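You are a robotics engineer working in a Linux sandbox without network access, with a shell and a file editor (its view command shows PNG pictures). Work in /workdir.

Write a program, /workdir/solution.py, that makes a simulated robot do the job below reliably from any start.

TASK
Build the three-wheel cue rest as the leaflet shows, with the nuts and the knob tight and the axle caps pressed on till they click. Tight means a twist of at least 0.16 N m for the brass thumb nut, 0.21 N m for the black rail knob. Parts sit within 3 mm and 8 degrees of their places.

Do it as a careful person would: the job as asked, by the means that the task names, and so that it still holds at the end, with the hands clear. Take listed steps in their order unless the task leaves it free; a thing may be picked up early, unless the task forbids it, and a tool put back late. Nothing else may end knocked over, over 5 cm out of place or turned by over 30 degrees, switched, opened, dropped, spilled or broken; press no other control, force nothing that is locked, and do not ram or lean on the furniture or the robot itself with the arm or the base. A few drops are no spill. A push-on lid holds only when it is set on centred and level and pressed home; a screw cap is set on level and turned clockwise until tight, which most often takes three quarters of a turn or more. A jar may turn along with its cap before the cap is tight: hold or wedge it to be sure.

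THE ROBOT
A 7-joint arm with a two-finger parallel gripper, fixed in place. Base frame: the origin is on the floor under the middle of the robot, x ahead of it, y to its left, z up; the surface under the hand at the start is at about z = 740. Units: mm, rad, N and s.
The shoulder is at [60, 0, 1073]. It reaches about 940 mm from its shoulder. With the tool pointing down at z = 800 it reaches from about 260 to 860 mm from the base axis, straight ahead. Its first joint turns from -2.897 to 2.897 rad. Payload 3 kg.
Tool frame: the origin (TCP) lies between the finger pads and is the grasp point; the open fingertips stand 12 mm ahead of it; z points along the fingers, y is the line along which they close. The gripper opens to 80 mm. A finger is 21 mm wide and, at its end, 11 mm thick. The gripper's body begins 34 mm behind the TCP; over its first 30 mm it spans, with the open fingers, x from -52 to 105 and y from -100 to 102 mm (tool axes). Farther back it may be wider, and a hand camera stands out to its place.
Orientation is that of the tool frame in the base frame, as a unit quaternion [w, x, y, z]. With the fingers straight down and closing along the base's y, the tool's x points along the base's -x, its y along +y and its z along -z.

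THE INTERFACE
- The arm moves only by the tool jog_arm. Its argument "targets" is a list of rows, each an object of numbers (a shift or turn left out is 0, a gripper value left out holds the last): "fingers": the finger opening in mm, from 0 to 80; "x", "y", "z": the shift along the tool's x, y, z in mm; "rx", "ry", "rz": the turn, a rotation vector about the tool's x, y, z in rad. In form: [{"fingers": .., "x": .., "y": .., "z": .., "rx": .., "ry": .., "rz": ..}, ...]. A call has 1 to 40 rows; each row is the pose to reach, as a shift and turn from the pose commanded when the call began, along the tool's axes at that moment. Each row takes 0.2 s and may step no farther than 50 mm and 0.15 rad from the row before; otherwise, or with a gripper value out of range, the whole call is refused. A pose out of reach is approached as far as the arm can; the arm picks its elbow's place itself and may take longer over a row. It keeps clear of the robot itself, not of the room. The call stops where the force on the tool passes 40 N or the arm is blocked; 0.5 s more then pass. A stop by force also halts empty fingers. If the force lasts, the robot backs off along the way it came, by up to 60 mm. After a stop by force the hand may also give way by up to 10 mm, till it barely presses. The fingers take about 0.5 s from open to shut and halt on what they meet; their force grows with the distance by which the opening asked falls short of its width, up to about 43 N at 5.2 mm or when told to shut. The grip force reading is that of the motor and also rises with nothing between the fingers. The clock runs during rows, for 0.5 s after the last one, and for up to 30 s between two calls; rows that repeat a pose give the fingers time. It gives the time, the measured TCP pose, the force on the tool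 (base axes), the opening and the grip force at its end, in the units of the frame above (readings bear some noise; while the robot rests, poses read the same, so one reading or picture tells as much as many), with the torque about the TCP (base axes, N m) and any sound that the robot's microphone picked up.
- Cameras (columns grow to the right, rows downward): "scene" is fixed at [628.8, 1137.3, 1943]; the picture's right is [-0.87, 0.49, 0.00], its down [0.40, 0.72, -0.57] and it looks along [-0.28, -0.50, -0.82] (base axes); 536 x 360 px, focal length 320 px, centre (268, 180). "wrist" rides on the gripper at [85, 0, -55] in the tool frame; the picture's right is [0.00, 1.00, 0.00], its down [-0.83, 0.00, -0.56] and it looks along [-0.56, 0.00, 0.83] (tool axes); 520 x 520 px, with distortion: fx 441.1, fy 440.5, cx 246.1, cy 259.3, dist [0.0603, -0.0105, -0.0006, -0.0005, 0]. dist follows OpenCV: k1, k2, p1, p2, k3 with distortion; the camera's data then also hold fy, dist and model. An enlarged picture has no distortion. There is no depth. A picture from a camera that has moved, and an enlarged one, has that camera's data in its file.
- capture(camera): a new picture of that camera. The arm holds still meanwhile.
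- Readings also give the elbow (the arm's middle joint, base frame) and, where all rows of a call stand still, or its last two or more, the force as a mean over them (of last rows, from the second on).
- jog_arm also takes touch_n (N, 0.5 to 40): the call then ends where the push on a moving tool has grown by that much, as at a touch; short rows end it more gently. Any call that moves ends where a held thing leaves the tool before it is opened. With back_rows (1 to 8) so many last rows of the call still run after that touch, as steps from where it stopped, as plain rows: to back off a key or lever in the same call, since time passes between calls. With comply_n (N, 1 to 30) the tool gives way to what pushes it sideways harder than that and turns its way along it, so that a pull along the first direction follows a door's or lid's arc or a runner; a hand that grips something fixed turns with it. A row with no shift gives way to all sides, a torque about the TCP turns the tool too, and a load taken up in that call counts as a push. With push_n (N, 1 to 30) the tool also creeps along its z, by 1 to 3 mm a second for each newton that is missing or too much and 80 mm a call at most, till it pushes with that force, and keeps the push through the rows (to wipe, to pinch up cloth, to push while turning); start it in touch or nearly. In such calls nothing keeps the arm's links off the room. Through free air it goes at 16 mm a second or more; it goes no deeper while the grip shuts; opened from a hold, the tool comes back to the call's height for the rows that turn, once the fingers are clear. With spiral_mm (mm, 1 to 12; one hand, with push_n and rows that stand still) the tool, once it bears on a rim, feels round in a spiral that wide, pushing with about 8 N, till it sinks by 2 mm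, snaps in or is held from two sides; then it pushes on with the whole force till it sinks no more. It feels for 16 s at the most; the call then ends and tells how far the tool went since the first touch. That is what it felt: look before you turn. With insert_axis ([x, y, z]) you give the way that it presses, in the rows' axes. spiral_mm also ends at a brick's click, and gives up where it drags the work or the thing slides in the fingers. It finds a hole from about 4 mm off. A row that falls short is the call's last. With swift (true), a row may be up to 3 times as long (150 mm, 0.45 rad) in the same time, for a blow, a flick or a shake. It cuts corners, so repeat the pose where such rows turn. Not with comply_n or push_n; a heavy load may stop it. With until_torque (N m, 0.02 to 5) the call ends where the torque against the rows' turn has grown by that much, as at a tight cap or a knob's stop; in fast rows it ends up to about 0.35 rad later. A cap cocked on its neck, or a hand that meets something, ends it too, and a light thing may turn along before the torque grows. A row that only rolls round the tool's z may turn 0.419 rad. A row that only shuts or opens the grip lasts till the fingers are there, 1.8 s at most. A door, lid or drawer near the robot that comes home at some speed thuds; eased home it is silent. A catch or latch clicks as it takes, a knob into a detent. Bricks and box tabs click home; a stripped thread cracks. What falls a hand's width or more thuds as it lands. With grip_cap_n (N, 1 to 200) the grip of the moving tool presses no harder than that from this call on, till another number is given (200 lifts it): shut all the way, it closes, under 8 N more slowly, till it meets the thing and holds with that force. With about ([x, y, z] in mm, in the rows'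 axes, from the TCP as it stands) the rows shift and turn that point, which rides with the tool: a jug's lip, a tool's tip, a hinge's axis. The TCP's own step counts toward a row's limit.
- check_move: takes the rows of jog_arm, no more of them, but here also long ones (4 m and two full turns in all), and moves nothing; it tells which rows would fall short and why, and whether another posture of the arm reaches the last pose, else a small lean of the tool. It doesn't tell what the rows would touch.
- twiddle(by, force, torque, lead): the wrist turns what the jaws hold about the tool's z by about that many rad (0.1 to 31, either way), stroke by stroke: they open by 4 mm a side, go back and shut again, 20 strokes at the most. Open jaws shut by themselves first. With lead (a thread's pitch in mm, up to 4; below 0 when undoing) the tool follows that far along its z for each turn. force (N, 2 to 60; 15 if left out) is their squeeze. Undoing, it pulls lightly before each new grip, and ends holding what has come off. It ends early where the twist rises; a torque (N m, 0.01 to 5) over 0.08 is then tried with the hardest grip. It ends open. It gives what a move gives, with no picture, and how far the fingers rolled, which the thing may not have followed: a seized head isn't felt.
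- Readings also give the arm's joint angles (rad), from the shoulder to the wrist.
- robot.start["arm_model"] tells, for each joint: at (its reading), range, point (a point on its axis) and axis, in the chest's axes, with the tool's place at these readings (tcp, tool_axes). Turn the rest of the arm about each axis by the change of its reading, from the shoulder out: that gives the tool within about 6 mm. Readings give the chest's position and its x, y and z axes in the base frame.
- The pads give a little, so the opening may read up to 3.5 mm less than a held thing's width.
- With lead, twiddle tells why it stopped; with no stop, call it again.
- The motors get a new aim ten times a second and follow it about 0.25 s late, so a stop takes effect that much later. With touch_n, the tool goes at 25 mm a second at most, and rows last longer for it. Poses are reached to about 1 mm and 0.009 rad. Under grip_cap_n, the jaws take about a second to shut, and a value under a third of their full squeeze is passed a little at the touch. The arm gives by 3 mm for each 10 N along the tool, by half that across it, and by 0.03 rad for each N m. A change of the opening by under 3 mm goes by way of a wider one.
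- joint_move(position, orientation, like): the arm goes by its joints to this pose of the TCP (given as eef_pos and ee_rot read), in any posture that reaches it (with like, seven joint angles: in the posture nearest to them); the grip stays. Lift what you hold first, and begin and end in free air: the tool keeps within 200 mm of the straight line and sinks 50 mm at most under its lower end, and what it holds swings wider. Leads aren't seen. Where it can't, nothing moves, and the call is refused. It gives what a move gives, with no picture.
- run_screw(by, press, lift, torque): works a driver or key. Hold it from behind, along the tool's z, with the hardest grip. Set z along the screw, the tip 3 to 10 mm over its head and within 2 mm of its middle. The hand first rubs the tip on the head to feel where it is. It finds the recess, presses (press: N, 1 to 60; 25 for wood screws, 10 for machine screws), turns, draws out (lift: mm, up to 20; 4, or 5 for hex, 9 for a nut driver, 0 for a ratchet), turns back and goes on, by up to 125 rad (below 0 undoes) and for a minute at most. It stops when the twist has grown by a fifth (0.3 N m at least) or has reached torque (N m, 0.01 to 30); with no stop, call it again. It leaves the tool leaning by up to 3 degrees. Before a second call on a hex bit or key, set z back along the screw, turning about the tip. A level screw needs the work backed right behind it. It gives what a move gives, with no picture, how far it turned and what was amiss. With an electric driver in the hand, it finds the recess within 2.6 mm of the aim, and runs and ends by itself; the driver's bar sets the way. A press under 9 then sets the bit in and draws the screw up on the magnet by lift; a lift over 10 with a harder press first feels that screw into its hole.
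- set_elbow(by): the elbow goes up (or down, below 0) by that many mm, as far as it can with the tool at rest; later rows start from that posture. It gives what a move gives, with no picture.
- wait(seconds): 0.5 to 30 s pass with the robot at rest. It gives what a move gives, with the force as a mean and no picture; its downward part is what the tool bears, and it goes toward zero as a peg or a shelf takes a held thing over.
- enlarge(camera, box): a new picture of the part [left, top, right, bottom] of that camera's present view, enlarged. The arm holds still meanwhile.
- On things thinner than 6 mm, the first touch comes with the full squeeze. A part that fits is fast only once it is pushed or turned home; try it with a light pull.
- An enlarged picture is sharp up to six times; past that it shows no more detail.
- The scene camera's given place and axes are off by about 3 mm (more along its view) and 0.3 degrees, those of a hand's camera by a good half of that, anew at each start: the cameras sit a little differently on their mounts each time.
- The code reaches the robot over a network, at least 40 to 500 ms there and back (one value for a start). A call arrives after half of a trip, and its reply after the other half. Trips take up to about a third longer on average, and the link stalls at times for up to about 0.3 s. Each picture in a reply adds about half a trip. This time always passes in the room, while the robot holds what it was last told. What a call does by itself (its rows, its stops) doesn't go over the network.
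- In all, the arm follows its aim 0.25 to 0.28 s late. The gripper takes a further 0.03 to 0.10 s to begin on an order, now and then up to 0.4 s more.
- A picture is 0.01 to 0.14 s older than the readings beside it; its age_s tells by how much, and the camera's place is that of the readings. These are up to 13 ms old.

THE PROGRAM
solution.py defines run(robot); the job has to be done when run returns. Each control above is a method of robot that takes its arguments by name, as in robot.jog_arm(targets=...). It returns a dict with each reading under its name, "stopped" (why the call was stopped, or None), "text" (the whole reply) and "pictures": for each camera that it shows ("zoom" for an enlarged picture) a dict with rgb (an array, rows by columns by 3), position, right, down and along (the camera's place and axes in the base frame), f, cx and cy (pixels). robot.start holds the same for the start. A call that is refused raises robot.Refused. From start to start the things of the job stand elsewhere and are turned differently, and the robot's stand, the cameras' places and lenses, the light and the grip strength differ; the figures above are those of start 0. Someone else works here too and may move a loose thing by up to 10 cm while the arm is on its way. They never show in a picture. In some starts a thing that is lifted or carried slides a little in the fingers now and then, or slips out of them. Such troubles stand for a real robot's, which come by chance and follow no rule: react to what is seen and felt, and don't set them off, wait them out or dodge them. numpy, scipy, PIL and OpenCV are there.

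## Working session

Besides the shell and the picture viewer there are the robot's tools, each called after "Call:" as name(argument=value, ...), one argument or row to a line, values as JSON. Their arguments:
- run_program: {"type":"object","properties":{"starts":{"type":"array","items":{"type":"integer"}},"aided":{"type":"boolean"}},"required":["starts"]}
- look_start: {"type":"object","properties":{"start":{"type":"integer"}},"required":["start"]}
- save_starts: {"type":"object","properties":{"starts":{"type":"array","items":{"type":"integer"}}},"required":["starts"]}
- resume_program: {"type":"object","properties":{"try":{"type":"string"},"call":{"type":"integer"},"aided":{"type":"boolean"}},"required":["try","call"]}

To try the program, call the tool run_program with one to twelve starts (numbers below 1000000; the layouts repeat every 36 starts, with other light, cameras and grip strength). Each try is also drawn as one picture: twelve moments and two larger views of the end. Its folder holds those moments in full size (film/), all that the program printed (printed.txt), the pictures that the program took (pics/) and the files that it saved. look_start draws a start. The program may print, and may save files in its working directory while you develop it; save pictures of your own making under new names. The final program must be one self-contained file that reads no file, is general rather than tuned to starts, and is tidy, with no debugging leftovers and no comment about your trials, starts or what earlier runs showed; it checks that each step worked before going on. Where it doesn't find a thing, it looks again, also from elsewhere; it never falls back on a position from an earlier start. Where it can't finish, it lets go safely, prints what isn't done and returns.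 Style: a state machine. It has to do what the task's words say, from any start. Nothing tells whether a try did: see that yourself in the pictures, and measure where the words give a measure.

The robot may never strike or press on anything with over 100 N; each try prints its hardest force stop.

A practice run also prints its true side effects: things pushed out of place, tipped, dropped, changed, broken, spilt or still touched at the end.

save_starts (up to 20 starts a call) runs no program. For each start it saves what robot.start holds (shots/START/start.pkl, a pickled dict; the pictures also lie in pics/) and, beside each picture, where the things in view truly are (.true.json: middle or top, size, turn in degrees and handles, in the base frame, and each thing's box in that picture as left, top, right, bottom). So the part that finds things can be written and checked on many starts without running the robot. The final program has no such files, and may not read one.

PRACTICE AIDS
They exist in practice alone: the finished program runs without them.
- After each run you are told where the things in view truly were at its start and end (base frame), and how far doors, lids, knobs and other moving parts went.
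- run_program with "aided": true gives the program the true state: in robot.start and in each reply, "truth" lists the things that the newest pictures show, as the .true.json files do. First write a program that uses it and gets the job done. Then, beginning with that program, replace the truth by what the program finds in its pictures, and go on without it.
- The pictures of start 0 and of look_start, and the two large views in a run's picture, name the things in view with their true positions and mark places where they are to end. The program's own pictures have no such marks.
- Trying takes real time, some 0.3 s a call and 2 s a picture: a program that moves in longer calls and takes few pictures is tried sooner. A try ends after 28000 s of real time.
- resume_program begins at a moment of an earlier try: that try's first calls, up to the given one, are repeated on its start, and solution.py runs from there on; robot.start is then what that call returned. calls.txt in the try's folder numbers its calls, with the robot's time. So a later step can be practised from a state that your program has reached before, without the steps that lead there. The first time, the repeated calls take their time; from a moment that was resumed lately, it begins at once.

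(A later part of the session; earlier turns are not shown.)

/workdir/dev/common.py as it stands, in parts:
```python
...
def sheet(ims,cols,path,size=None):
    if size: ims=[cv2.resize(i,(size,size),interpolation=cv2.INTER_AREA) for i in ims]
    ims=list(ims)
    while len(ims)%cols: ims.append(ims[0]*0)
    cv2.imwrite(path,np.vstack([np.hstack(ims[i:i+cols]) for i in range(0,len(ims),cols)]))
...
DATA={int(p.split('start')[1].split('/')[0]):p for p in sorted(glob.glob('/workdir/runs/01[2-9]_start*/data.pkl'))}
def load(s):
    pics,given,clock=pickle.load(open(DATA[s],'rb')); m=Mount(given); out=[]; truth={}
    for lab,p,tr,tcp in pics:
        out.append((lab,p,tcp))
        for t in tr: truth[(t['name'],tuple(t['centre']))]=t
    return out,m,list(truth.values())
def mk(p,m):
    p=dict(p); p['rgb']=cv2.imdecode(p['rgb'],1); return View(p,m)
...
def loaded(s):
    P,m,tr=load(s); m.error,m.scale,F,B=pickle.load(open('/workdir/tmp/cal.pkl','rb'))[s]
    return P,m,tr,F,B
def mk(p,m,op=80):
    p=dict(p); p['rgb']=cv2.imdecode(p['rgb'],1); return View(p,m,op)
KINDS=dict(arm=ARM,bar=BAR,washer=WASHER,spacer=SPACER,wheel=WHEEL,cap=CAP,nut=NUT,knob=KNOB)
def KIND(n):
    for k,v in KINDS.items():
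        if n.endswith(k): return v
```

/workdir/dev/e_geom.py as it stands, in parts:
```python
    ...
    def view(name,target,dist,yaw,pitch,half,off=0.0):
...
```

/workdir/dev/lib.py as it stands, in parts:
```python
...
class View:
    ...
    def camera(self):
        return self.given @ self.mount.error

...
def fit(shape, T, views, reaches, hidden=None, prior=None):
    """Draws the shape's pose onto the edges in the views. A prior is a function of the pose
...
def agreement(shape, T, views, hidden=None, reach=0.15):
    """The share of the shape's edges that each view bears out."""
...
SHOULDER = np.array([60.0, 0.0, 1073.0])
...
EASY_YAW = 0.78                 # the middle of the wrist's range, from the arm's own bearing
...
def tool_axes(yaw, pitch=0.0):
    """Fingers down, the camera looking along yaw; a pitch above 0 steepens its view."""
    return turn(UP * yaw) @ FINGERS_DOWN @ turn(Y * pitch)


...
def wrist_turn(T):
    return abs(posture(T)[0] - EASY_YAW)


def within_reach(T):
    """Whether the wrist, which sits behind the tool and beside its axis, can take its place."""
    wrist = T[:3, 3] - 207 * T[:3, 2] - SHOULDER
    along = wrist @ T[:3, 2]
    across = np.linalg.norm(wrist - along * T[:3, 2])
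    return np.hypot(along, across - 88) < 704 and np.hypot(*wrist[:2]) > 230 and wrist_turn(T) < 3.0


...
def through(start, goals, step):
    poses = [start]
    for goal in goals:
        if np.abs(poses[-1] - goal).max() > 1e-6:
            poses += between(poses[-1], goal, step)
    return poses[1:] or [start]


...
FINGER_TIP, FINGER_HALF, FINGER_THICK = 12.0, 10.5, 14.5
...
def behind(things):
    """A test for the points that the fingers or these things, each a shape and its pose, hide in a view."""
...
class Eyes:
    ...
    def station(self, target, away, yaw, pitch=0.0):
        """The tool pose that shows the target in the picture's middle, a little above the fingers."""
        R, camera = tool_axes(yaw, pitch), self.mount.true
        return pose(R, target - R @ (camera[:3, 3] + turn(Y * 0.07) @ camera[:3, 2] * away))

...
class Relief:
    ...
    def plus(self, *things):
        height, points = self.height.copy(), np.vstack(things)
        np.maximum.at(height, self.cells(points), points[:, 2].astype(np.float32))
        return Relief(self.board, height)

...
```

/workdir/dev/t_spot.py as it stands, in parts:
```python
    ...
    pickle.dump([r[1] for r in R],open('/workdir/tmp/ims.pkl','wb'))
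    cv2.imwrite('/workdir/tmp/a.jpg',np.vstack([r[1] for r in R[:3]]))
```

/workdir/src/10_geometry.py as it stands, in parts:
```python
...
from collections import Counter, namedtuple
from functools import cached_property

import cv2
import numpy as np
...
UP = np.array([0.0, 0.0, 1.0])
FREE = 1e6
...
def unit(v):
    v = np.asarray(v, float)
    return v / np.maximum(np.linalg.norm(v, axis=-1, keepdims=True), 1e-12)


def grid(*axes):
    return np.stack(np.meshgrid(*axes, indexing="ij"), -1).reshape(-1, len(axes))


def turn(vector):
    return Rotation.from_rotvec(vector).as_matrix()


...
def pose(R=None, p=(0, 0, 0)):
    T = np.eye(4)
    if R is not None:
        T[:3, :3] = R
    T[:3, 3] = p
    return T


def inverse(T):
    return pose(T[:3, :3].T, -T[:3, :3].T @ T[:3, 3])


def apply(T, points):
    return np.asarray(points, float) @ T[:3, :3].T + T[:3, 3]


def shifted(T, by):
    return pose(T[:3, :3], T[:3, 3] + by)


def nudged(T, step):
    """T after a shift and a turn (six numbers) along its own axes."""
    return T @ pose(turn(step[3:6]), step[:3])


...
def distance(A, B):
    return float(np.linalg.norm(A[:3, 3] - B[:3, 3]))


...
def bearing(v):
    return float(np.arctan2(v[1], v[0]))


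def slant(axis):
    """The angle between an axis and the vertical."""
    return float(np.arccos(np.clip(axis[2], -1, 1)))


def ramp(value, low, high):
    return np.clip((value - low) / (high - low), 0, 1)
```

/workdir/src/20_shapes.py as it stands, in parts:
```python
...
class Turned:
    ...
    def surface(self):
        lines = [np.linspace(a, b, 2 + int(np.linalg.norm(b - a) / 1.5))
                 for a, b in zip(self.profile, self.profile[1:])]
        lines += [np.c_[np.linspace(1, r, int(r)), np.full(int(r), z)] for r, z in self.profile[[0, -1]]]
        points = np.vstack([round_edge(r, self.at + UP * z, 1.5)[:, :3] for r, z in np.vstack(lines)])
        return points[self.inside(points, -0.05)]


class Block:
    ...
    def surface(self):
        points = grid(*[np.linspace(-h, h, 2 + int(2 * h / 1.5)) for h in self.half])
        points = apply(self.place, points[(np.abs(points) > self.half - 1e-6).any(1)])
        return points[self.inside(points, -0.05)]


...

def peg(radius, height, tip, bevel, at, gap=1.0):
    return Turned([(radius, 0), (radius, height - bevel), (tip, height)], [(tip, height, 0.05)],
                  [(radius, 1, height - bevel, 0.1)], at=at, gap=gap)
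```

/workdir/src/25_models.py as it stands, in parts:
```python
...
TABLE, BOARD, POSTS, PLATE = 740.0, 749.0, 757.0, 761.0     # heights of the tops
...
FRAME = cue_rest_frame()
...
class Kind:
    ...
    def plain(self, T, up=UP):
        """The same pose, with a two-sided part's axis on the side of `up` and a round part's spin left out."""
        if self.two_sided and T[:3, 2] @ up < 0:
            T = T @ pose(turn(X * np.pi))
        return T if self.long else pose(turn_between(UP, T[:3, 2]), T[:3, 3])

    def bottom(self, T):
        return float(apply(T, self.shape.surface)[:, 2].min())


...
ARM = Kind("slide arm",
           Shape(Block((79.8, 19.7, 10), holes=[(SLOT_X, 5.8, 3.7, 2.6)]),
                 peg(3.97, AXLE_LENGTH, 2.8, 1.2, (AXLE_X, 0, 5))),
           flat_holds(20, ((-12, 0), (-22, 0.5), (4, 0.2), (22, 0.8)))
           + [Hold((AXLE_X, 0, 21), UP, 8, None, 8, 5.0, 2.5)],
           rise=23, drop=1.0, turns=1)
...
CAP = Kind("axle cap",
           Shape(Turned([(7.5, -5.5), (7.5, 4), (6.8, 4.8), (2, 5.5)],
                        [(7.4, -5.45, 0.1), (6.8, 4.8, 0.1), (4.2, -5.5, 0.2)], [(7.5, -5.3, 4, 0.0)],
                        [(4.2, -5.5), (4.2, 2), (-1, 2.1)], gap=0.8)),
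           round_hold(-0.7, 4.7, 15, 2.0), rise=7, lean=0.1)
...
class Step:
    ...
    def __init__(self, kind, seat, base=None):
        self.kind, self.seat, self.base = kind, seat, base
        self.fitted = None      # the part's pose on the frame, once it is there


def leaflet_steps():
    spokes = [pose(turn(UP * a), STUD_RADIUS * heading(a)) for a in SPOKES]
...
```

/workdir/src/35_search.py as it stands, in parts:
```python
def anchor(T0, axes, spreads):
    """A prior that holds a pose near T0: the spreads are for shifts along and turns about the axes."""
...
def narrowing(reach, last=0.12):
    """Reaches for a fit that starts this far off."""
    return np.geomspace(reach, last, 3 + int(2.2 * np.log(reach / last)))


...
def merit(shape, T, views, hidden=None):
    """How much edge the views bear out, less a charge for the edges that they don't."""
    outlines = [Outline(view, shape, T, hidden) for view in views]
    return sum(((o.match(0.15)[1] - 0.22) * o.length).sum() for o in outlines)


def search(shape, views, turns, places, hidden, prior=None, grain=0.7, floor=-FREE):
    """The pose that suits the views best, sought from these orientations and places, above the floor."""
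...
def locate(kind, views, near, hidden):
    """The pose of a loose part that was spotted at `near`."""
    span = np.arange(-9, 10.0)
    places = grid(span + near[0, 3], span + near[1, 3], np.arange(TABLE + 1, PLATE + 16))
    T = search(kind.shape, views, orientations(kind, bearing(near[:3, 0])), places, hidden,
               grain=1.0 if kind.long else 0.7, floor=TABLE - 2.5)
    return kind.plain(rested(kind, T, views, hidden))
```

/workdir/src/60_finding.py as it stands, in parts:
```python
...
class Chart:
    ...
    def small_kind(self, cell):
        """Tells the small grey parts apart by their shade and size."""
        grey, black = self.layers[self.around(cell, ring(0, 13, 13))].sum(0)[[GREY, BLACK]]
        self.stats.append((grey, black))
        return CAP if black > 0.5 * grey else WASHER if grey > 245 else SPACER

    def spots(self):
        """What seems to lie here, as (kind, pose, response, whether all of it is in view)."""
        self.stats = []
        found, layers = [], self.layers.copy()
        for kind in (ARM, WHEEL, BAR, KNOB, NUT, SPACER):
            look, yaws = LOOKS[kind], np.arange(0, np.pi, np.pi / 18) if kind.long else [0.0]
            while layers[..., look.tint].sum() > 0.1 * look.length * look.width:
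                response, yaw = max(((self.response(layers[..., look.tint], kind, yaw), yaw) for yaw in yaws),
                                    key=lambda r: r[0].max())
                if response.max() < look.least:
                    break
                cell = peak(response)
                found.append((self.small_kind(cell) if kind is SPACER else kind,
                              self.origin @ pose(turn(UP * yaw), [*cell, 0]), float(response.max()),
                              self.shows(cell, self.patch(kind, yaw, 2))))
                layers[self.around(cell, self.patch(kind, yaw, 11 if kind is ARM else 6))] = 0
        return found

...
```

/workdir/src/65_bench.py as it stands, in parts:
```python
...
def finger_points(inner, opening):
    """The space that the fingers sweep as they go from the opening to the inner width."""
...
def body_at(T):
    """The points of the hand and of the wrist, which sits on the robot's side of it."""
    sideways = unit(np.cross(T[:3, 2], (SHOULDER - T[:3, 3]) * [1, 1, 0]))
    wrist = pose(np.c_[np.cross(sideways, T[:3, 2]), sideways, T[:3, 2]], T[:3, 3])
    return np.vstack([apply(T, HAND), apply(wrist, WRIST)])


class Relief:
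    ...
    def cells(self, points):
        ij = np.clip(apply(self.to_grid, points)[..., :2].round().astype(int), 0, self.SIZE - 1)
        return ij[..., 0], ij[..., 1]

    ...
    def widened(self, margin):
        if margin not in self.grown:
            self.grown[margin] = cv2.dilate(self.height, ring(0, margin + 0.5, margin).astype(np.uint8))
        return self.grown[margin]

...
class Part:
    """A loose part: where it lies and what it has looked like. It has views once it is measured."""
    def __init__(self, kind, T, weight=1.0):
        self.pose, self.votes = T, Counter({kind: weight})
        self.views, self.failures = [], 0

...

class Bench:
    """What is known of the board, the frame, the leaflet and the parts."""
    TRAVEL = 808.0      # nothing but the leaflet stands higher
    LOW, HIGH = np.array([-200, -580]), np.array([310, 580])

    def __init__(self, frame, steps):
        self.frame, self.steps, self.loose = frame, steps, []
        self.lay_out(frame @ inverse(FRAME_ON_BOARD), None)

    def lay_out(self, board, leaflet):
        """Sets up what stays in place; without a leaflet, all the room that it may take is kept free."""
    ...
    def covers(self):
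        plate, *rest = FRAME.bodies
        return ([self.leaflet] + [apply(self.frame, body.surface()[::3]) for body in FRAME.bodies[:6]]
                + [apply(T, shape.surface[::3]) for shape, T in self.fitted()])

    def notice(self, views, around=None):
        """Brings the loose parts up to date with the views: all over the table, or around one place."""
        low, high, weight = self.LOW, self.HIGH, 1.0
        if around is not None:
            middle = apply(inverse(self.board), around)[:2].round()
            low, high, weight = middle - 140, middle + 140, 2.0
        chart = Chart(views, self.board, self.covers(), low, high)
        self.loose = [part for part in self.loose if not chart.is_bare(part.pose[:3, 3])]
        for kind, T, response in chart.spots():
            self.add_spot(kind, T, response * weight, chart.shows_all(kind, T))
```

```bash
cd /workdir && python3 - <<'EOF'
import re
def sub(path,a,b):
    s=open(path).read(); assert s.count(a)==1,(path,a,s.count(a)); open(path,'w').write(s.replace(a,b))
sub('src/10_geometry.py',"from functools import cached_property\n","from functools import cached_property\nfrom itertools import islice, product\n")
s=open('src/20_shapes.py').read()
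open('src/20_shapes.py','w').write(s[:s.index('def peg(')])
sub('src/25_models.py',"((-12, 0), (-22, 0.5), (4, 0.2), (22, 0.8))","((-15, 0), (-24, 0.4), (2, 0.2), (22, 0.8))")
sub('src/25_models.py',"""        self.fitted = None      # the part's pose on the frame, once it is there
""","""        self.fitted = None      # the part's pose on the frame, once it is there
        self.fast = kind is not CAP and not kind.thread
        self.done, self.hitches = False, 0
""")
sub('src/35_search.py',"np.arange(-9, 10.0)","np.arange(-11, 12.0)")
sub('src/60_finding.py',"        self.stats.append((grey, black))\n","")
sub('src/60_finding.py',"        self.stats = []\n","")
s=open('src/35_search.py').read()
s+='''def in_hand(kind, view, held, hidden):
    """A part's pose in the tool's frame: near `held`, unless the view shows that it has slid."""
    T, axes = view.tool @ held, view.tool[:3, :3]
    stayed = fit(kind.shape, T, [view], narrowing(0.6), hidden, anchor(T, axes, [0.4, 0.2, 0.4, 0.01, 0.05, 0.01]))
    places = T[:3, 3] + grid(np.arange(-9, 9, 0.6), [0], np.arange(-6, 10, 0.6)) @ axes.T
    turns = [turn(axes[:, 1] * angle) @ T[:3, :3] for angle in np.linspace(-0.6, 0.6, 13)]
    slid = search(kind.shape, [view], turns, places, hidden, anchor(T, axes, [FREE, 0.2, FREE, 0.01, FREE, 0.01]))
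    merits = [merit(kind.shape, T, [view], hidden) for T in (stayed, slid)]
    return inverse(view.tool) @ (slid if merits[1] > 1.15 * max(merits[0], 0) + 1 else stayed)


def on_peg(kind, views, seat, hidden):
    """The pose of a part on the peg of this seat, at whatever height it hangs."""
    play = 2.5 if kind is ARM else 0.6
    places = apply(seat, grid(np.linspace(-play, play, 5), (-0.6, 0, 0.6), np.arange(-1, kind.rise + 1.5, 0.5)))
    return search(kind.shape, views, [seat[:3, :3]], places, hidden,
                  anchor(seat, seat[:3, :3], [play, 0.6, FREE, 0.04, 0.04, 0.05]))


'''
open('src/35_search.py','w').write(s)
s=open('src/65_bench.py').read()
s=s[:s.index('        for kind, T, response in chart.spots():')]+'''        known = list(self.loose)
        for kind, T, response, whole in chart.spots():
            owners = [part for part in known if part.takes_up(T[:3, 3])]
            if owners and whole:
                min(owners, key=lambda part: distance(part.pose, T)).confirm(kind, T, weight * response)
            elif not owners and (whole or around is None):
                self.loose.append(Part(kind, T, weight * response))

    def measured(self, part, kind, T, views):
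        """Takes a part's kind and pose as certain, and drops the spots that were only bits of it."""
        part.votes, part.pose, part.views = Counter({kind: 20.0}), T, views
        self.loose = [other for other in self.loose
                      if other is part or other.views or not part.takes_up(other.pose[:3, 3], 3)]


'''
s=s.replace("        plate, *rest = FRAME.bodies\n",'        """Convex sets of points around all that hides the table."""\n')
s=s.replace('''

class Bench:''','''
    def takes_up(self, place, margin=None):
        margin = margin or (20 if self.kind is ARM else 6)
        return np.linalg.norm((self.points() - place)[:, :2], axis=1).min() < margin

    def confirm(self, kind, T, weight):
        """Counts one more sighting."""
        if distance(self.pose, T) < 25 and not self.views:
            if kind is self.kind:
                share = weight / (weight + min(self.votes[kind], 1.5))
                self.pose = shifted(T, (self.pose[:3, 3] - T[:3, 3]) * (1 - share))
            self.votes[kind] += weight
            if kind.long and kind is self.kind:
                self.pose[:3, :3] = T[:3, :3]


class Bench:''')
open('src/65_bench.py','w').write(s)
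EOF
cat > src/70_plans.py <<'EOF'
# ---------------------------------------------------------------- planning

Grasp = namedtuple("Grasp", "tool approach opening width held direct")
PITCHES = (0, 0.15, -0.15, 0.3, -0.3, 0.45, -0.45, -0.55, 0.6, 0.75)
LEEWAYS = ((0, 12, 3, 1.3), (0.7, 8, 2, 1.3), (1.6, 6, 1, 1.3), (5, 8, 2, -0.4))    # cost, play, margin, clearance
RELEASE = 8.0       # how much wider than a part the fingers open to let it go
REGRASP = 7.0       # the cost of setting a part down to take it anew


def cheapest(options, work_out):
    """Yields plans, the cheapest first. An option is its least cost and the arguments for work_out,
    which gives the further cost and the plan, or None."""
    heap = [(cost, i, False, item) for i, (cost, *item) in enumerate(options)]
    heapq.heapify(heap)
    while heap:
        cost, i, ready, item = heapq.heappop(heap)
        if ready:
            yield item
        elif result := work_out(*item):
            heapq.heappush(heap, (cost + result[0], i, True, result[1]))


def headroom(relief, T, load):
    """How far the hand, with these further points in its own frame, is above the relief."""
    return relief.room(np.vstack([body_at(T), apply(T, load)]), 8)


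def hand_fits(relief, T):
    return within_reach(T) and relief.room(body_at(T), 6) > 5


def routes(skyline, start, goal, load):
    """Ways from start to goal: up, across and down; higher or nearer to the robot where need be."""
    def raised(T, more, pull):
        T = shifted(T, UP * (max(0.0, 5 - headroom(skyline, T, load)) + more))
        return T, shifted(T, unit((SHOULDER - T[:3, 3]) * [1, 1, 0]) * pull)

    for more, pull in sorted(product((0, 15, 50, 120, 220), (0, 70, 150)), key=sum):
        way = [*raised(start, more, pull), *raised(goal, more, pull)[::-1]]
        if all(headroom(skyline, T, load) > 0 and within_reach(T) for T in through(way[0], way[1:], 20.0)):
            yield way + [goal]


def stations(bench, eyes, target, away, yaw, pitch, unlike):
    """Tool poses that show the target about as asked, and from another side than these views do."""
    relief, fingers = bench.relief(), finger_points(80, 80)

    def work_out(away, yaw, pitch):
        T = eyes.station(target, away, yaw + bearing(target - SHOULDER), pitch)
        if not within_reach(T) or headroom(bench.skyline, T, fingers) < 5:
            return None
        eye = (T @ eyes.mount.true)[:3, 3]
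        sight = target + unit(eye - target) * np.arange(25, away, 3.0)[:, None]
        apart = min([np.linalg.norm(unit(eye - target) - unit(v.camera[:3, 3] - target)) for v in unlike] + [1])
        return 3 * (relief.room(sight, 2) < 0) + 4 * ramp(apart, 0.55, 0), T

    return cheapest([(abs(more_yaw) + 2 * abs(more_pitch) + 4 * (far - 1), away * far, yaw + more_yaw, pitch + more_pitch)
                     for more_yaw in np.arange(-7, 8) * 0.4 for more_pitch in np.arange(-4, 3) * 0.15
                     for far in (1, 1.3)], work_out)


def closing_lines(T, hold):
    """Directions for the fingers to close along, each with its cost and the part's pose between the pads."""
    if hold.normal is None:
        axis = T[:3, :3] @ hold.along
        level_line = unit(np.cross(axis, UP)) if abs(axis[2]) < 0.999 else unit(np.cross(axis, X))
        return [(0.0, turn(axis * twist) @ level_line, T) for twist in np.arange(24) * np.pi / 12]
    normal, middle, lines = T[:3, :3] @ hold.normal, apply(T, hold.middle), []
    steepness = np.arcsin(min(abs(normal[2]), 1))
    for askew in np.unique(np.minimum((0, 0.12, 0.24), steepness)):
        squaring = turn(unit(np.cross(UP, normal)) * askew * np.sign(normal[2]))
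        squared = pose(squaring, middle - squaring @ middle) @ T
        lines += [(4 * askew, side * squaring @ normal, squared) for side in (1, -1)]
    return lines


def lean_in_hand(held):
    return slant(-held[:3, 2])


class Planner:
    """Finds the tool poses to take a part, to seat it and to set it down."""

    def __init__(self, bench, step, part):
        self.bench, self.step, self.kind, self.part = bench, step, step.kind, part
        self.relief, self.mountable = bench.relief(but=part), {}

    def grasps(self):
        options = []
        for hold in self.kind.holds:
            for cost, line, T in closing_lines(self.part.pose, hold):
                if abs(line[2]) < 0.42:
                    options += self.grasp_options(hold, hold.cost + cost + 4 * abs(line[2]), line, T)
        return cheapest(options, self.grasp)

    def grasp_options(self, hold, cost, line, T):
        down = unit(line * line[2] - UP)
        upright = np.c_[np.cross(line, down), line, down]
        axis = upright.T @ self.kind.plain(T)[:3, 2]
        square = np.arctan2(-axis[0], -axis[2])
        for pitch in [*PITCHES, *(p for p in square + np.array([0, 0.08, -0.08]) if min(PITCHES) < p < max(PITCHES))]:
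            G = pose(upright @ turn(Y * pitch), apply(T, hold.middle))
            if wrist_turn(G) > 2.8:
                continue
            lean = lean_in_hand(self.kind.plain(inverse(G) @ T, -UP))
            least = cost + 0.2 * wrist_turn(G) + abs(pitch) + (3 * lean if lean < self.kind.lean else REGRASP)
            least += 2 * sum(np.abs(G[:3, :3] - R).max() < 0.4 for R in self.part.tried)
            for x, (extra, *leeway) in product((0, 3.5, -3.5, 6.5, -6.5), LEEWAYS):
                tool = nudged(G, [-x, 0, hold.depth - FINGER_TIP, 0, 0, 0])
                yield least + 0.15 * abs(x) + extra, hold, T, tool, down, *leeway

    def grasp(self, hold, T, G, down, play, margin, clearance):
        opening = hold.width + play
        spread, sweep = finger_points(opening, opening), finger_points(hold.width - 1, opening)
        room = min(self.relief.room(apply(G, spread), margin), self.relief.room(apply(G, sweep), 0))
        short = max(0.0, clearance - room) / -down[2]
        G = shifted(G, -down * short)
        held = inverse(G) @ T
        contact = apply(held, hold.middle + np.linspace(-1, 1, 21)[:, None] * hold.half * hold.along)
        share = np.mean((np.abs(contact[:, 0]) < FINGER_HALF - 1) & (contact[:, 2] < FINGER_TIP - 0.4))
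        if share < 0.35 or not hand_fits(self.relief, G):
            return None
        points = apply(held, self.kind.shape.surface)
        between_pads = points[(np.abs(points[:, 0]) < FINGER_HALF + 1) & (points[:, 2] < FINGER_TIP + 1)]
        if np.abs(between_pads[:, 1]).max() > hold.width / 2 + 0.8:
            return None
        above = [shifted(G, -down * way) for way in (8, 16, 28)]
        if any(self.relief.room(apply(A, spread), margin) < 1 or not hand_fits(self.relief, A) for A in above):
            return None
        held = self.kind.plain(held, -UP) if self.kind.long or lean_in_hand(held) > 2 else held
        direct = self.can_mount(held, hold.width)
        cost = 0.3 * short + 6 * max(0.0, 0.7 - share)
        if not direct:
            cost += self.rightings(held)[0][0] + REGRASP * (lean_in_hand(held) < self.kind.lean)
        return cost, Grasp(G, down, opening, hold.width, held, direct)

    def can_mount(self, held, width):
        if lean_in_hand(held) > self.kind.lean or width != self.kind.holds[0].width:
            return False
        key = tuple(np.r_[held[:3, 3], held[:3, 2] * 30, held[:3, 0] * self.kind.long].round())
        if key not in self.mountable:
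            self.mountable[key] = any(self.seatings(held, width))
        return self.mountable[key]

    def seatings(self, held, width):
        """Poses for the part on its seat, each with the height above that at which it is let go."""
        fingers = finger_points(width - 1, width + RELEASE)

        def work_out(seat, margin):
            S = seat @ inverse(held)
            gap = max(0.0, 0.8 - self.relief.room(apply(S, fingers), margin))
            if gap <= self.kind.drop and hand_fits(self.relief, shifted(S, UP * gap)):
                return 0.2 * gap, (seat, gap)
            return None

        seats = [self.bench.seat(self.step) @ pose(turn(UP * 2 * np.pi * k / self.kind.turns))
                 for k in range(self.kind.turns)]
        return cheapest([(0.3 * wrist_turn(seat @ inverse(held)) + cost, seat, margin)
                         for seat in seats for cost, margin in ((0, 3), (1, 2), (2, 1), (4, 0))], work_out)

    def rightings(self, held):
        """Ways to lean the tool so that the part, let go, ends upright or else on its side: (cost, axes)."""
        points, found = apply(held, self.kind.shape.surface[::5]), []
        for pitch, roll in product(PITCHES, (0, 0.25, -0.25, 0.5, -0.5) if self.kind.long else (0,)):
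            R = turn(X * roll) @ tool_axes(0, pitch)
            tilt = slant(self.kind.plain(pose(R) @ held)[:3, 2])
            tips = grid((-FINGER_HALF, FINGER_HALF), (-25, 25), [FINGER_TIP])
            fall = max(0.0, (points @ R[2]).min() - (tips @ R[2]).min() + 1)
            found.append((min(6 * tilt, 7 + 6 * abs(tilt - np.pi / 2)) + 0.3 * fall + 0.5 * abs(pitch) + abs(roll), R))
        return sorted(found, key=lambda item: item[0])

    def layings(self, held, width, near):
        """Tool poses that bring the part down on a free stretch of the board."""
        free = cv2.distanceTransform((self.relief.height == BOARD).astype(np.uint8), cv2.DIST_L2, 5)
        places = apply(self.bench.board, grid(np.arange(-110, 111, 10), np.arange(-320, 321, 10), [0]))
        clear = free[self.relief.cells(places)] - (22 if self.kind.long else self.kind.shape.radius)
        costs = (4 * ramp(clear, 45, 5) + np.linalg.norm(places - near, axis=1) / 400
                 + 5 * ramp(np.linalg.norm((places - SHOULDER)[:, :2], axis=1), 680, 800))
        points, fingers = apply(held, self.kind.shape.surface[::3]), finger_points(width, width + RELEASE)

        def work_out(place, R):
            L = pose(R, place - R @ held[:3, 3])
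            low = min(apply(L, points)[:, 2].min(), apply(L, fingers)[:, 2].min() - 1)
            L = shifted(L, UP * (BOARD - low))
            if (free[self.relief.cells(apply(L, points))].min() > 8 and hand_fits(self.relief, L)
                    and self.relief.room(apply(L, fingers), 4) > 0):
                return 0.0, L
            return None

        return cheapest([(costs[i] + cost + 0.2 * abs(yaw - EASY_YAW), places[i],
                          turn(UP * (yaw + bearing(places[i] - SHOULDER))) @ R)
                         for i in np.argsort(costs)[:120:3] for cost, R in self.rightings(held)[:5]
                         for yaw in np.arange(-3, 7) * np.pi / 6], work_out)


EOF
python3 - <<'EOF'
s=open('/workdir/src/65_bench.py').read()
s=s.replace("self.views, self.failures = [], 0","self.views, self.tried, self.failures = [], [], 0")
open('/workdir/src/65_bench.py','w').write(s)
EOF
python3 dev/build.py && cat > dev/t_plan.py <<'EOF'
import sys
sys.path.insert(0,'/workdir/dev')
from common import *
from multiprocessing import Pool
cv2.setNumThreads(1)
def scene(s):
    import os
    f=f'/workdir/tmp/scene{s}.pkl'
    P,m,tr,F,B=loaded(s); B,Lf,sv=pickle.load(open(f'/workdir/tmp/lay{s}.pkl','rb'))
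    b=Bench(F,leaflet_steps()); b.lay_out(B,Lf); byname={k.name:k for k in KINDS.values()}
    b.loose=[Part(byname[k],T) for k,T in sv]
    if not os.path.exists(f):
        groups={}; out=[]
        for i,(l,p,t) in enumerate(P):
            if l[0]=='part' and P[i-1][0]==l: groups.setdefault(l[1:3],[]).append(p)
        for (name,c),ps in groups.items():
            k=KIND(name); part=min(b.loose,key=lambda p:np.linalg.norm(p.pose[:2,3]-c[:2])); vs=[mk(p,m) for p in ps]
            T=locate(k,vs,part.pose,behind([(FRAME,F)])); t=[t for t in tr if t['name']==name and tuple(t['centre'])==c][0]
            out.append((k.name,T,agreement(k.shape,T,vs,behind([(FRAME,F)])),t))
        pickle.dump(out,open(f,'wb'))
    return b,[(byname[k],T,ag,t) for k,T,ag,t in pickle.load(open(f,'rb'))]
def one(s):
    b,ms=scene(s); lines=[]
    for step in b.steps:
        k=step.kind
        parts=sorted([p for p in b.loose if p.kind is k],key=lambda p:0)
        if not parts: step.fitted=inverse(b.frame)@b.seat(step); lines.append(f'{s} no {k.name}'); continue
        p=parts[0]; mm=[m for m in ms if m[0] is k and np.linalg.norm(m[1][:2,3]-p.pose[:2,3])<15]
        if mm: _,T,ag,t=mm[0]
        else:
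            T=p.pose.copy(); T[2,3]=0; T[2,3]=b.ground.widened(3)[b.ground.cells(T[:3,3])]-k.bottom(T); ag=None; t={}
        b.measured(p,k,k.plain(T),[1]); t0=time.time(); pl=Planner(b,step,p); g=next(pl.grasps(),None); dt=time.time()-t0
        tl=np.degrees(slant(p.pose[:3,2]))
        if g is None: lines.append(f'{s} {k.name} NO GRASP tilt {tl:.0f} {dt:.1f}s at {apply(inverse(b.board),T[:3,3])}')
        else:
            odd=not g.direct or g.opening-g.width<12 or slant(-g.tool[:3,2])>.1 or dt>2 or abs(tl-min(t.get('tilt',0),180-t.get('tilt',0) if k.two_sided else 180))>4
            x=''
            if not g.direct:
                L=next(pl.layings(g.held,g.width,T[:3,3]),None)
                x='NO LAYING' if L is None else f'lay tilt {np.degrees(slant(k.plain(L@g.held)[:3,2])):.0f} fall {k.bottom(L@g.held)-BOARD:.1f} at {apply(inverse(b.board),(L@g.held)[:3,3]).round()}'
            else:
                seat,gap=next(pl.seatings(g.held,g.width)); x=f'gap {gap:.1f}'
            if odd: lines.append(f"{s} {k.name} tilt {tl:.0f}/{t.get('tilt')} r {np.hypot(*(T[:2,3]-SHOULDER[:2])):.0f} direct {g.direct} w {g.width}+{g.opening-g.width} toollean {slant(-g.tool[:3,2]):.2f} elev {g.tool[2,1]:.2f} lean {lean_in_hand(g.held):.2f} H {g.held[:3,3].round(1)} {dt:.1f}s {x}")
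        b.loose.remove(p); step.fitted=inverse(b.frame)@b.seat(step)
    return lines
if __name__=='__main__':
    for l in Pool(2).map(one,[int(a) for a in sys.argv[1:]] or sorted(DATA)): print(*l,sep='\n')
EOF
export OMP_NUM_THREADS=1 OPENBLAS_NUM_THREADS=1; time python3 dev/t_plan.py
```

```text
0 slide arm tilt 0/None r 798 direct False w 8+12 toollean 0.00 elev 0.00 lean 0.00 H [-29.    2.5  28. ] 8.5s lay tilt 0 fall 0.0 at [  70. -220.    5.]
0 rail knob tilt 41/42 r 392 direct True w 34+12 toollean 0.72 elev -0.00 lean 0.00 H [0.  0.  9.1] 0.1s gap 0.0
1 slide arm tilt 0/0 r 498 direct False w 20+12 toollean 0.00 elev -0.00 lean 0.00 H [-22.   0.   9.] 15.5s lay tilt 0 fall 0.0 at [-70. 240.   5.]
1 slide arm tilt 11/11 r 712 direct True w 20+12 toollean 0.19 elev -0.10 lean 0.00 H [15.  0.  9.] 0.3s gap 0.0
1 clamp bar NO GRASP tilt 0 7.0s at [118.656 206.04    5.105]
2 slide arm tilt 15/16 r 586 direct True w 20+12 toollean 0.13 elev -0.13 lean 0.08 H [-14.9  -0.    9.1] 1.0s gap 0.0
2 slide arm tilt 0/0 r 697 direct False w 8+12 toollean 0.00 elev -0.00 lean 0.00 H [-1.8 29.  28. ] 21.0s lay tilt 0 fall 0.0 at [-40. 280.   5.]
2 slide arm tilt 12/12 r 528 direct True w 20+12 toollean 0.21 elev -0.02 lean 0.00 H [15.  0.  9.] 0.2s gap 0.0
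2 spacer tilt 0/None r 688 direct True w 15+6 toollean 0.00 elev 0.00 lean 0.00 H [0.  0.  9.6] 0.8s gap 0.0
3 slide arm tilt 11/11 r 798 direct False w 20+12 toollean 0.30 elev 0.01 lean 0.49 H [19.4 -0.  -1.4] 4.9s lay tilt 3 fall 0.4 at [-50. 280.   8.]
4 slide arm tilt 0/0 r 403 direct False w 8+12 toollean 0.00 elev -0.00 lean 0.00 H [-22.9  17.9  28. ] 22.6s lay tilt 0 fall 0.0 at [ 30. 240.   5.]
4 wheel tilt 25/29 r 385 direct True w 26+12 toollean 0.35 elev -0.11 lean 0.08 H [0.4 0.  9.9] 0.3s gap 0.0
5 slide arm tilt 0/0 r 832 direct False w 8+12 toollean 0.30 elev -0.00 lean 0.30 H [-14.2  19.7  33.4] 4.4s lay tilt 0 fall -0.0 at [  70. -140.    5.]
5 slide arm tilt 30/30 r 832 direct False w 8+12 toollean 0.20 elev -0.13 lean 0.66 H [  6.5 -28.   28.5] 3.6s lay tilt 6 fall 0.0 at [  70. -140.    7.]
5 thumb nut tilt 55/55 r 768 direct False w 26+12 toollean 0.15 elev -0.00 lean 1.10 H [6.3 0.  6.9] 1.3s lay tilt 32 fall -0.0 at [  70. -140.   11.]
5 spacer tilt 0/0 r 748 direct True w 15+8 toollean 0.15 elev -0.01 lean 0.14 H [ 3.6 -0.  10. ] 1.2s gap 0.0
5 wheel tilt 38/38 r 459 direct True w 26+12 toollean 0.45 elev 0.00 lean 0.22 H [0.5 0.  9.7] 0.1s gap 0.0
5 axle cap tilt 91/90 r 519 direct False w 15+6 toollean 0.75 elev -0.00 lean 0.83 H [-4.1  0.   9.7] 0.5s lay tilt 16 fall 3.3 at [ -80. -290.   11.]
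6 slide arm tilt 15/15 r 727 direct True w 20+12 toollean 0.26 elev 0.23 lean 0.00 H [-15.   0.   9.] 0.3s gap 0.0
6 slide arm tilt 0/None r 810 direct False w 8+12 toollean 0.30 elev 0.00 lean 0.30 H [-16.6  16.7  34.1] 7.5s lay tilt 0 fall -0.0 at [ -0. 240.   5.]
6 axle cap tilt 180/180 r 808 direct False w 15+12 toollean 0.30 elev -0.00 lean 2.84 H [ 0.2 -0.  10.8] 3.9s lay tilt 120 fall 0.7 at [  10. -190.    9.]
6 clamp bar NO GRASP tilt 0 3.8s at [155.982 214.985  -3.918]
7 spacer tilt 0/0 r 750 direct True w 15+8 toollean 0.08 elev 0.00 lean 0.08 H [ 3.4  0.  10.4] 1.4s gap 0.0
7 axle cap tilt 0/None r 740 direct False w 15+8 toollean 0.15 elev -0.00 lean 0.15 H [ 6.8 -0.  12.1] 6.5s lay tilt 0 fall 0.0 at [  60. -190.    5.]
7 clamp bar NO GRASP tilt 3 3.9s at [138.315 224.97    5.099]
8 slide arm tilt 12/13 r 658 direct True w 20+12 toollean 0.19 elev 0.18 lean 0.08 H [14.9  0.   8.1] 0.3s gap 0.0
8 thumb nut tilt 60/59 r 688 direct False w 26+6 toollean 0.00 elev -0.00 lean 1.04 H [ 2.7 -0.   9.9] 0.9s lay tilt 28 fall -0.0 at [  70. -130.   10.]
8 wheel tilt 45/44 r 684 direct False w 26+12 toollean 0.30 elev -0.00 lean 0.48 H [0.  0.  8.7] 0.7s lay tilt 10 fall 0.3 at [  80. -140.    7.]
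8 clamp bar NO GRASP tilt 19 7.4s at [146.869  64.215   3.125]
8 rail knob tilt 6/6 r 616 direct True w 34+12 toollean 0.11 elev 0.11 lean 0.00 H [ 0.  -0.   9.5] 0.3s gap 0.0
9 slide arm tilt 0/None r 836 direct True w 20+12 toollean 0.15 elev -0.00 lean 0.15 H [-23.6  -0.   13.4] 0.5s gap 0.0
9 spacer tilt 89/90 r 754 direct False w 15+12 toollean 0.45 elev 0.00 lean 1.10 H [3.5 0.  9.6] 1.0s lay tilt 28 fall 3.8 at [  80. -290.   11.]
9 axle cap tilt 1/0 r 445 direct True w 15+8 toollean 0.01 elev -0.01 lean 0.00 H [-6.5 -0.   9.3] 0.9s gap 0.0
10 slide arm tilt 0/None r 640 direct True w 20+8 toollean 0.30 elev 0.00 lean 0.30 H [27.6  0.   2.8] 4.9s gap 0.0
10 slide arm tilt 1/0 r 696 direct False w 20+12 toollean 0.00 elev 0.00 lean 0.00 H [28.5  0.   9. ] 11.6s lay tilt 0 fall 0.0 at [ 70. 230.   5.]
11 slide arm tilt 0/0 r 582 direct False w 8+12 toollean 0.00 elev -0.00 lean 0.00 H [-25.4  14.2  28. ] 17.4s lay tilt 0 fall 0.0 at [-70. 240.   5.]
11 spacer NO GRASP tilt 0 4.1s at [ 148.388 -213.996   -4.247]
11 clamp bar NO GRASP tilt 0 3.7s at [118.375 284.706   5.755]
12 slide arm tilt 0/0 r 853 direct False w 8+12 toollean 0.45 elev -0.00 lean 0.45 H [ 16.1 -28.   22.5] 4.7s lay tilt 0 fall -0.0 at [ -40. -170.    5.]
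12 spacer tilt 0/0 r 754 direct True w 15+12 toollean 0.15 elev -0.00 lean 0.15 H [ 3.6 -0.  10.3] 0.8s gap 0.0
12 clamp bar NO GRASP tilt 13 6.4s at [ -7.726 366.393   1.991]
real	3m16.059s
user	5m52.686s
sys	0m0.772s
```

```bash
cd /workdir && cat > dev/t_plan2.py <<'EOF'
import sys
sys.path.insert(0,'/workdir/dev')
from t_plan import *
def show(b,pl,T,G=None,op=0):
    h=pl.relief.plus(apply(T,pl.kind.shape.surface)).height; c=np.array(pl.relief.cells(T[:3,3]))
    im=cv2.applyColorMap(np.clip((h-738)*5,0,255).astype(np.uint8),cv2.COLORMAP_JET)
    i,j=pl.relief.cells(apply(T,pl.kind.shape.surface)); im[i,j]=255
    if G is not None: i,j=pl.relief.cells(apply(G,finger_points(op,op))); im[i,j]=0
    im=np.pad(im,((100,100),(100,100),(0,0)))[c[0]:c[0]+200,c[1]:c[1]+200]
    return cv2.resize(im,(300,300),interpolation=cv2.INTER_NEAREST)
ims=[]
for a in sys.argv[1:]:
    s,n=map(int,a.split(':')); b,ms=scene(s)
    for idx,step in enumerate(b.steps):
        k=step.kind; p=[p for p in b.loose if p.kind is k][0]; mm=[m for m in ms if m[0] is k and np.linalg.norm(m[1][:2,3]-p.pose[:2,3])<15]
        if mm: T=mm[0][1]
        else: T=p.pose.copy(); T[2,3]=0; T[2,3]=b.ground.widened(3)[b.ground.cells(T[:3,3])]-k.bottom(T)
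        b.measured(p,k,k.plain(T),[1])
        if idx==n:
            pl=Planner(b,step,p); im=show(b,pl,p.pose); cv2.putText(im,f'{a} r{np.hypot(*(T[:2,3]-SHOULDER[:2])):.0f} z{k.bottom(p.pose):.1f}',(2,14),0,.5,(255,255,255)); ims.append(im); break
        b.loose.remove(p); step.fitted=inverse(b.frame)@b.seat(step)
sheet(ims,5,'/workdir/tmp/a.jpg')
EOF
export OMP_NUM_THREADS=1 OPENBLAS_NUM_THREADS=1; python3 dev/t_plan2.py 1:0 1:1 1:2 1:18 4:0 4:1 4:2 6:18 7:18 8:18 11:0 11:1 11:2 11:18 12:18
```

```text
(no output)
```

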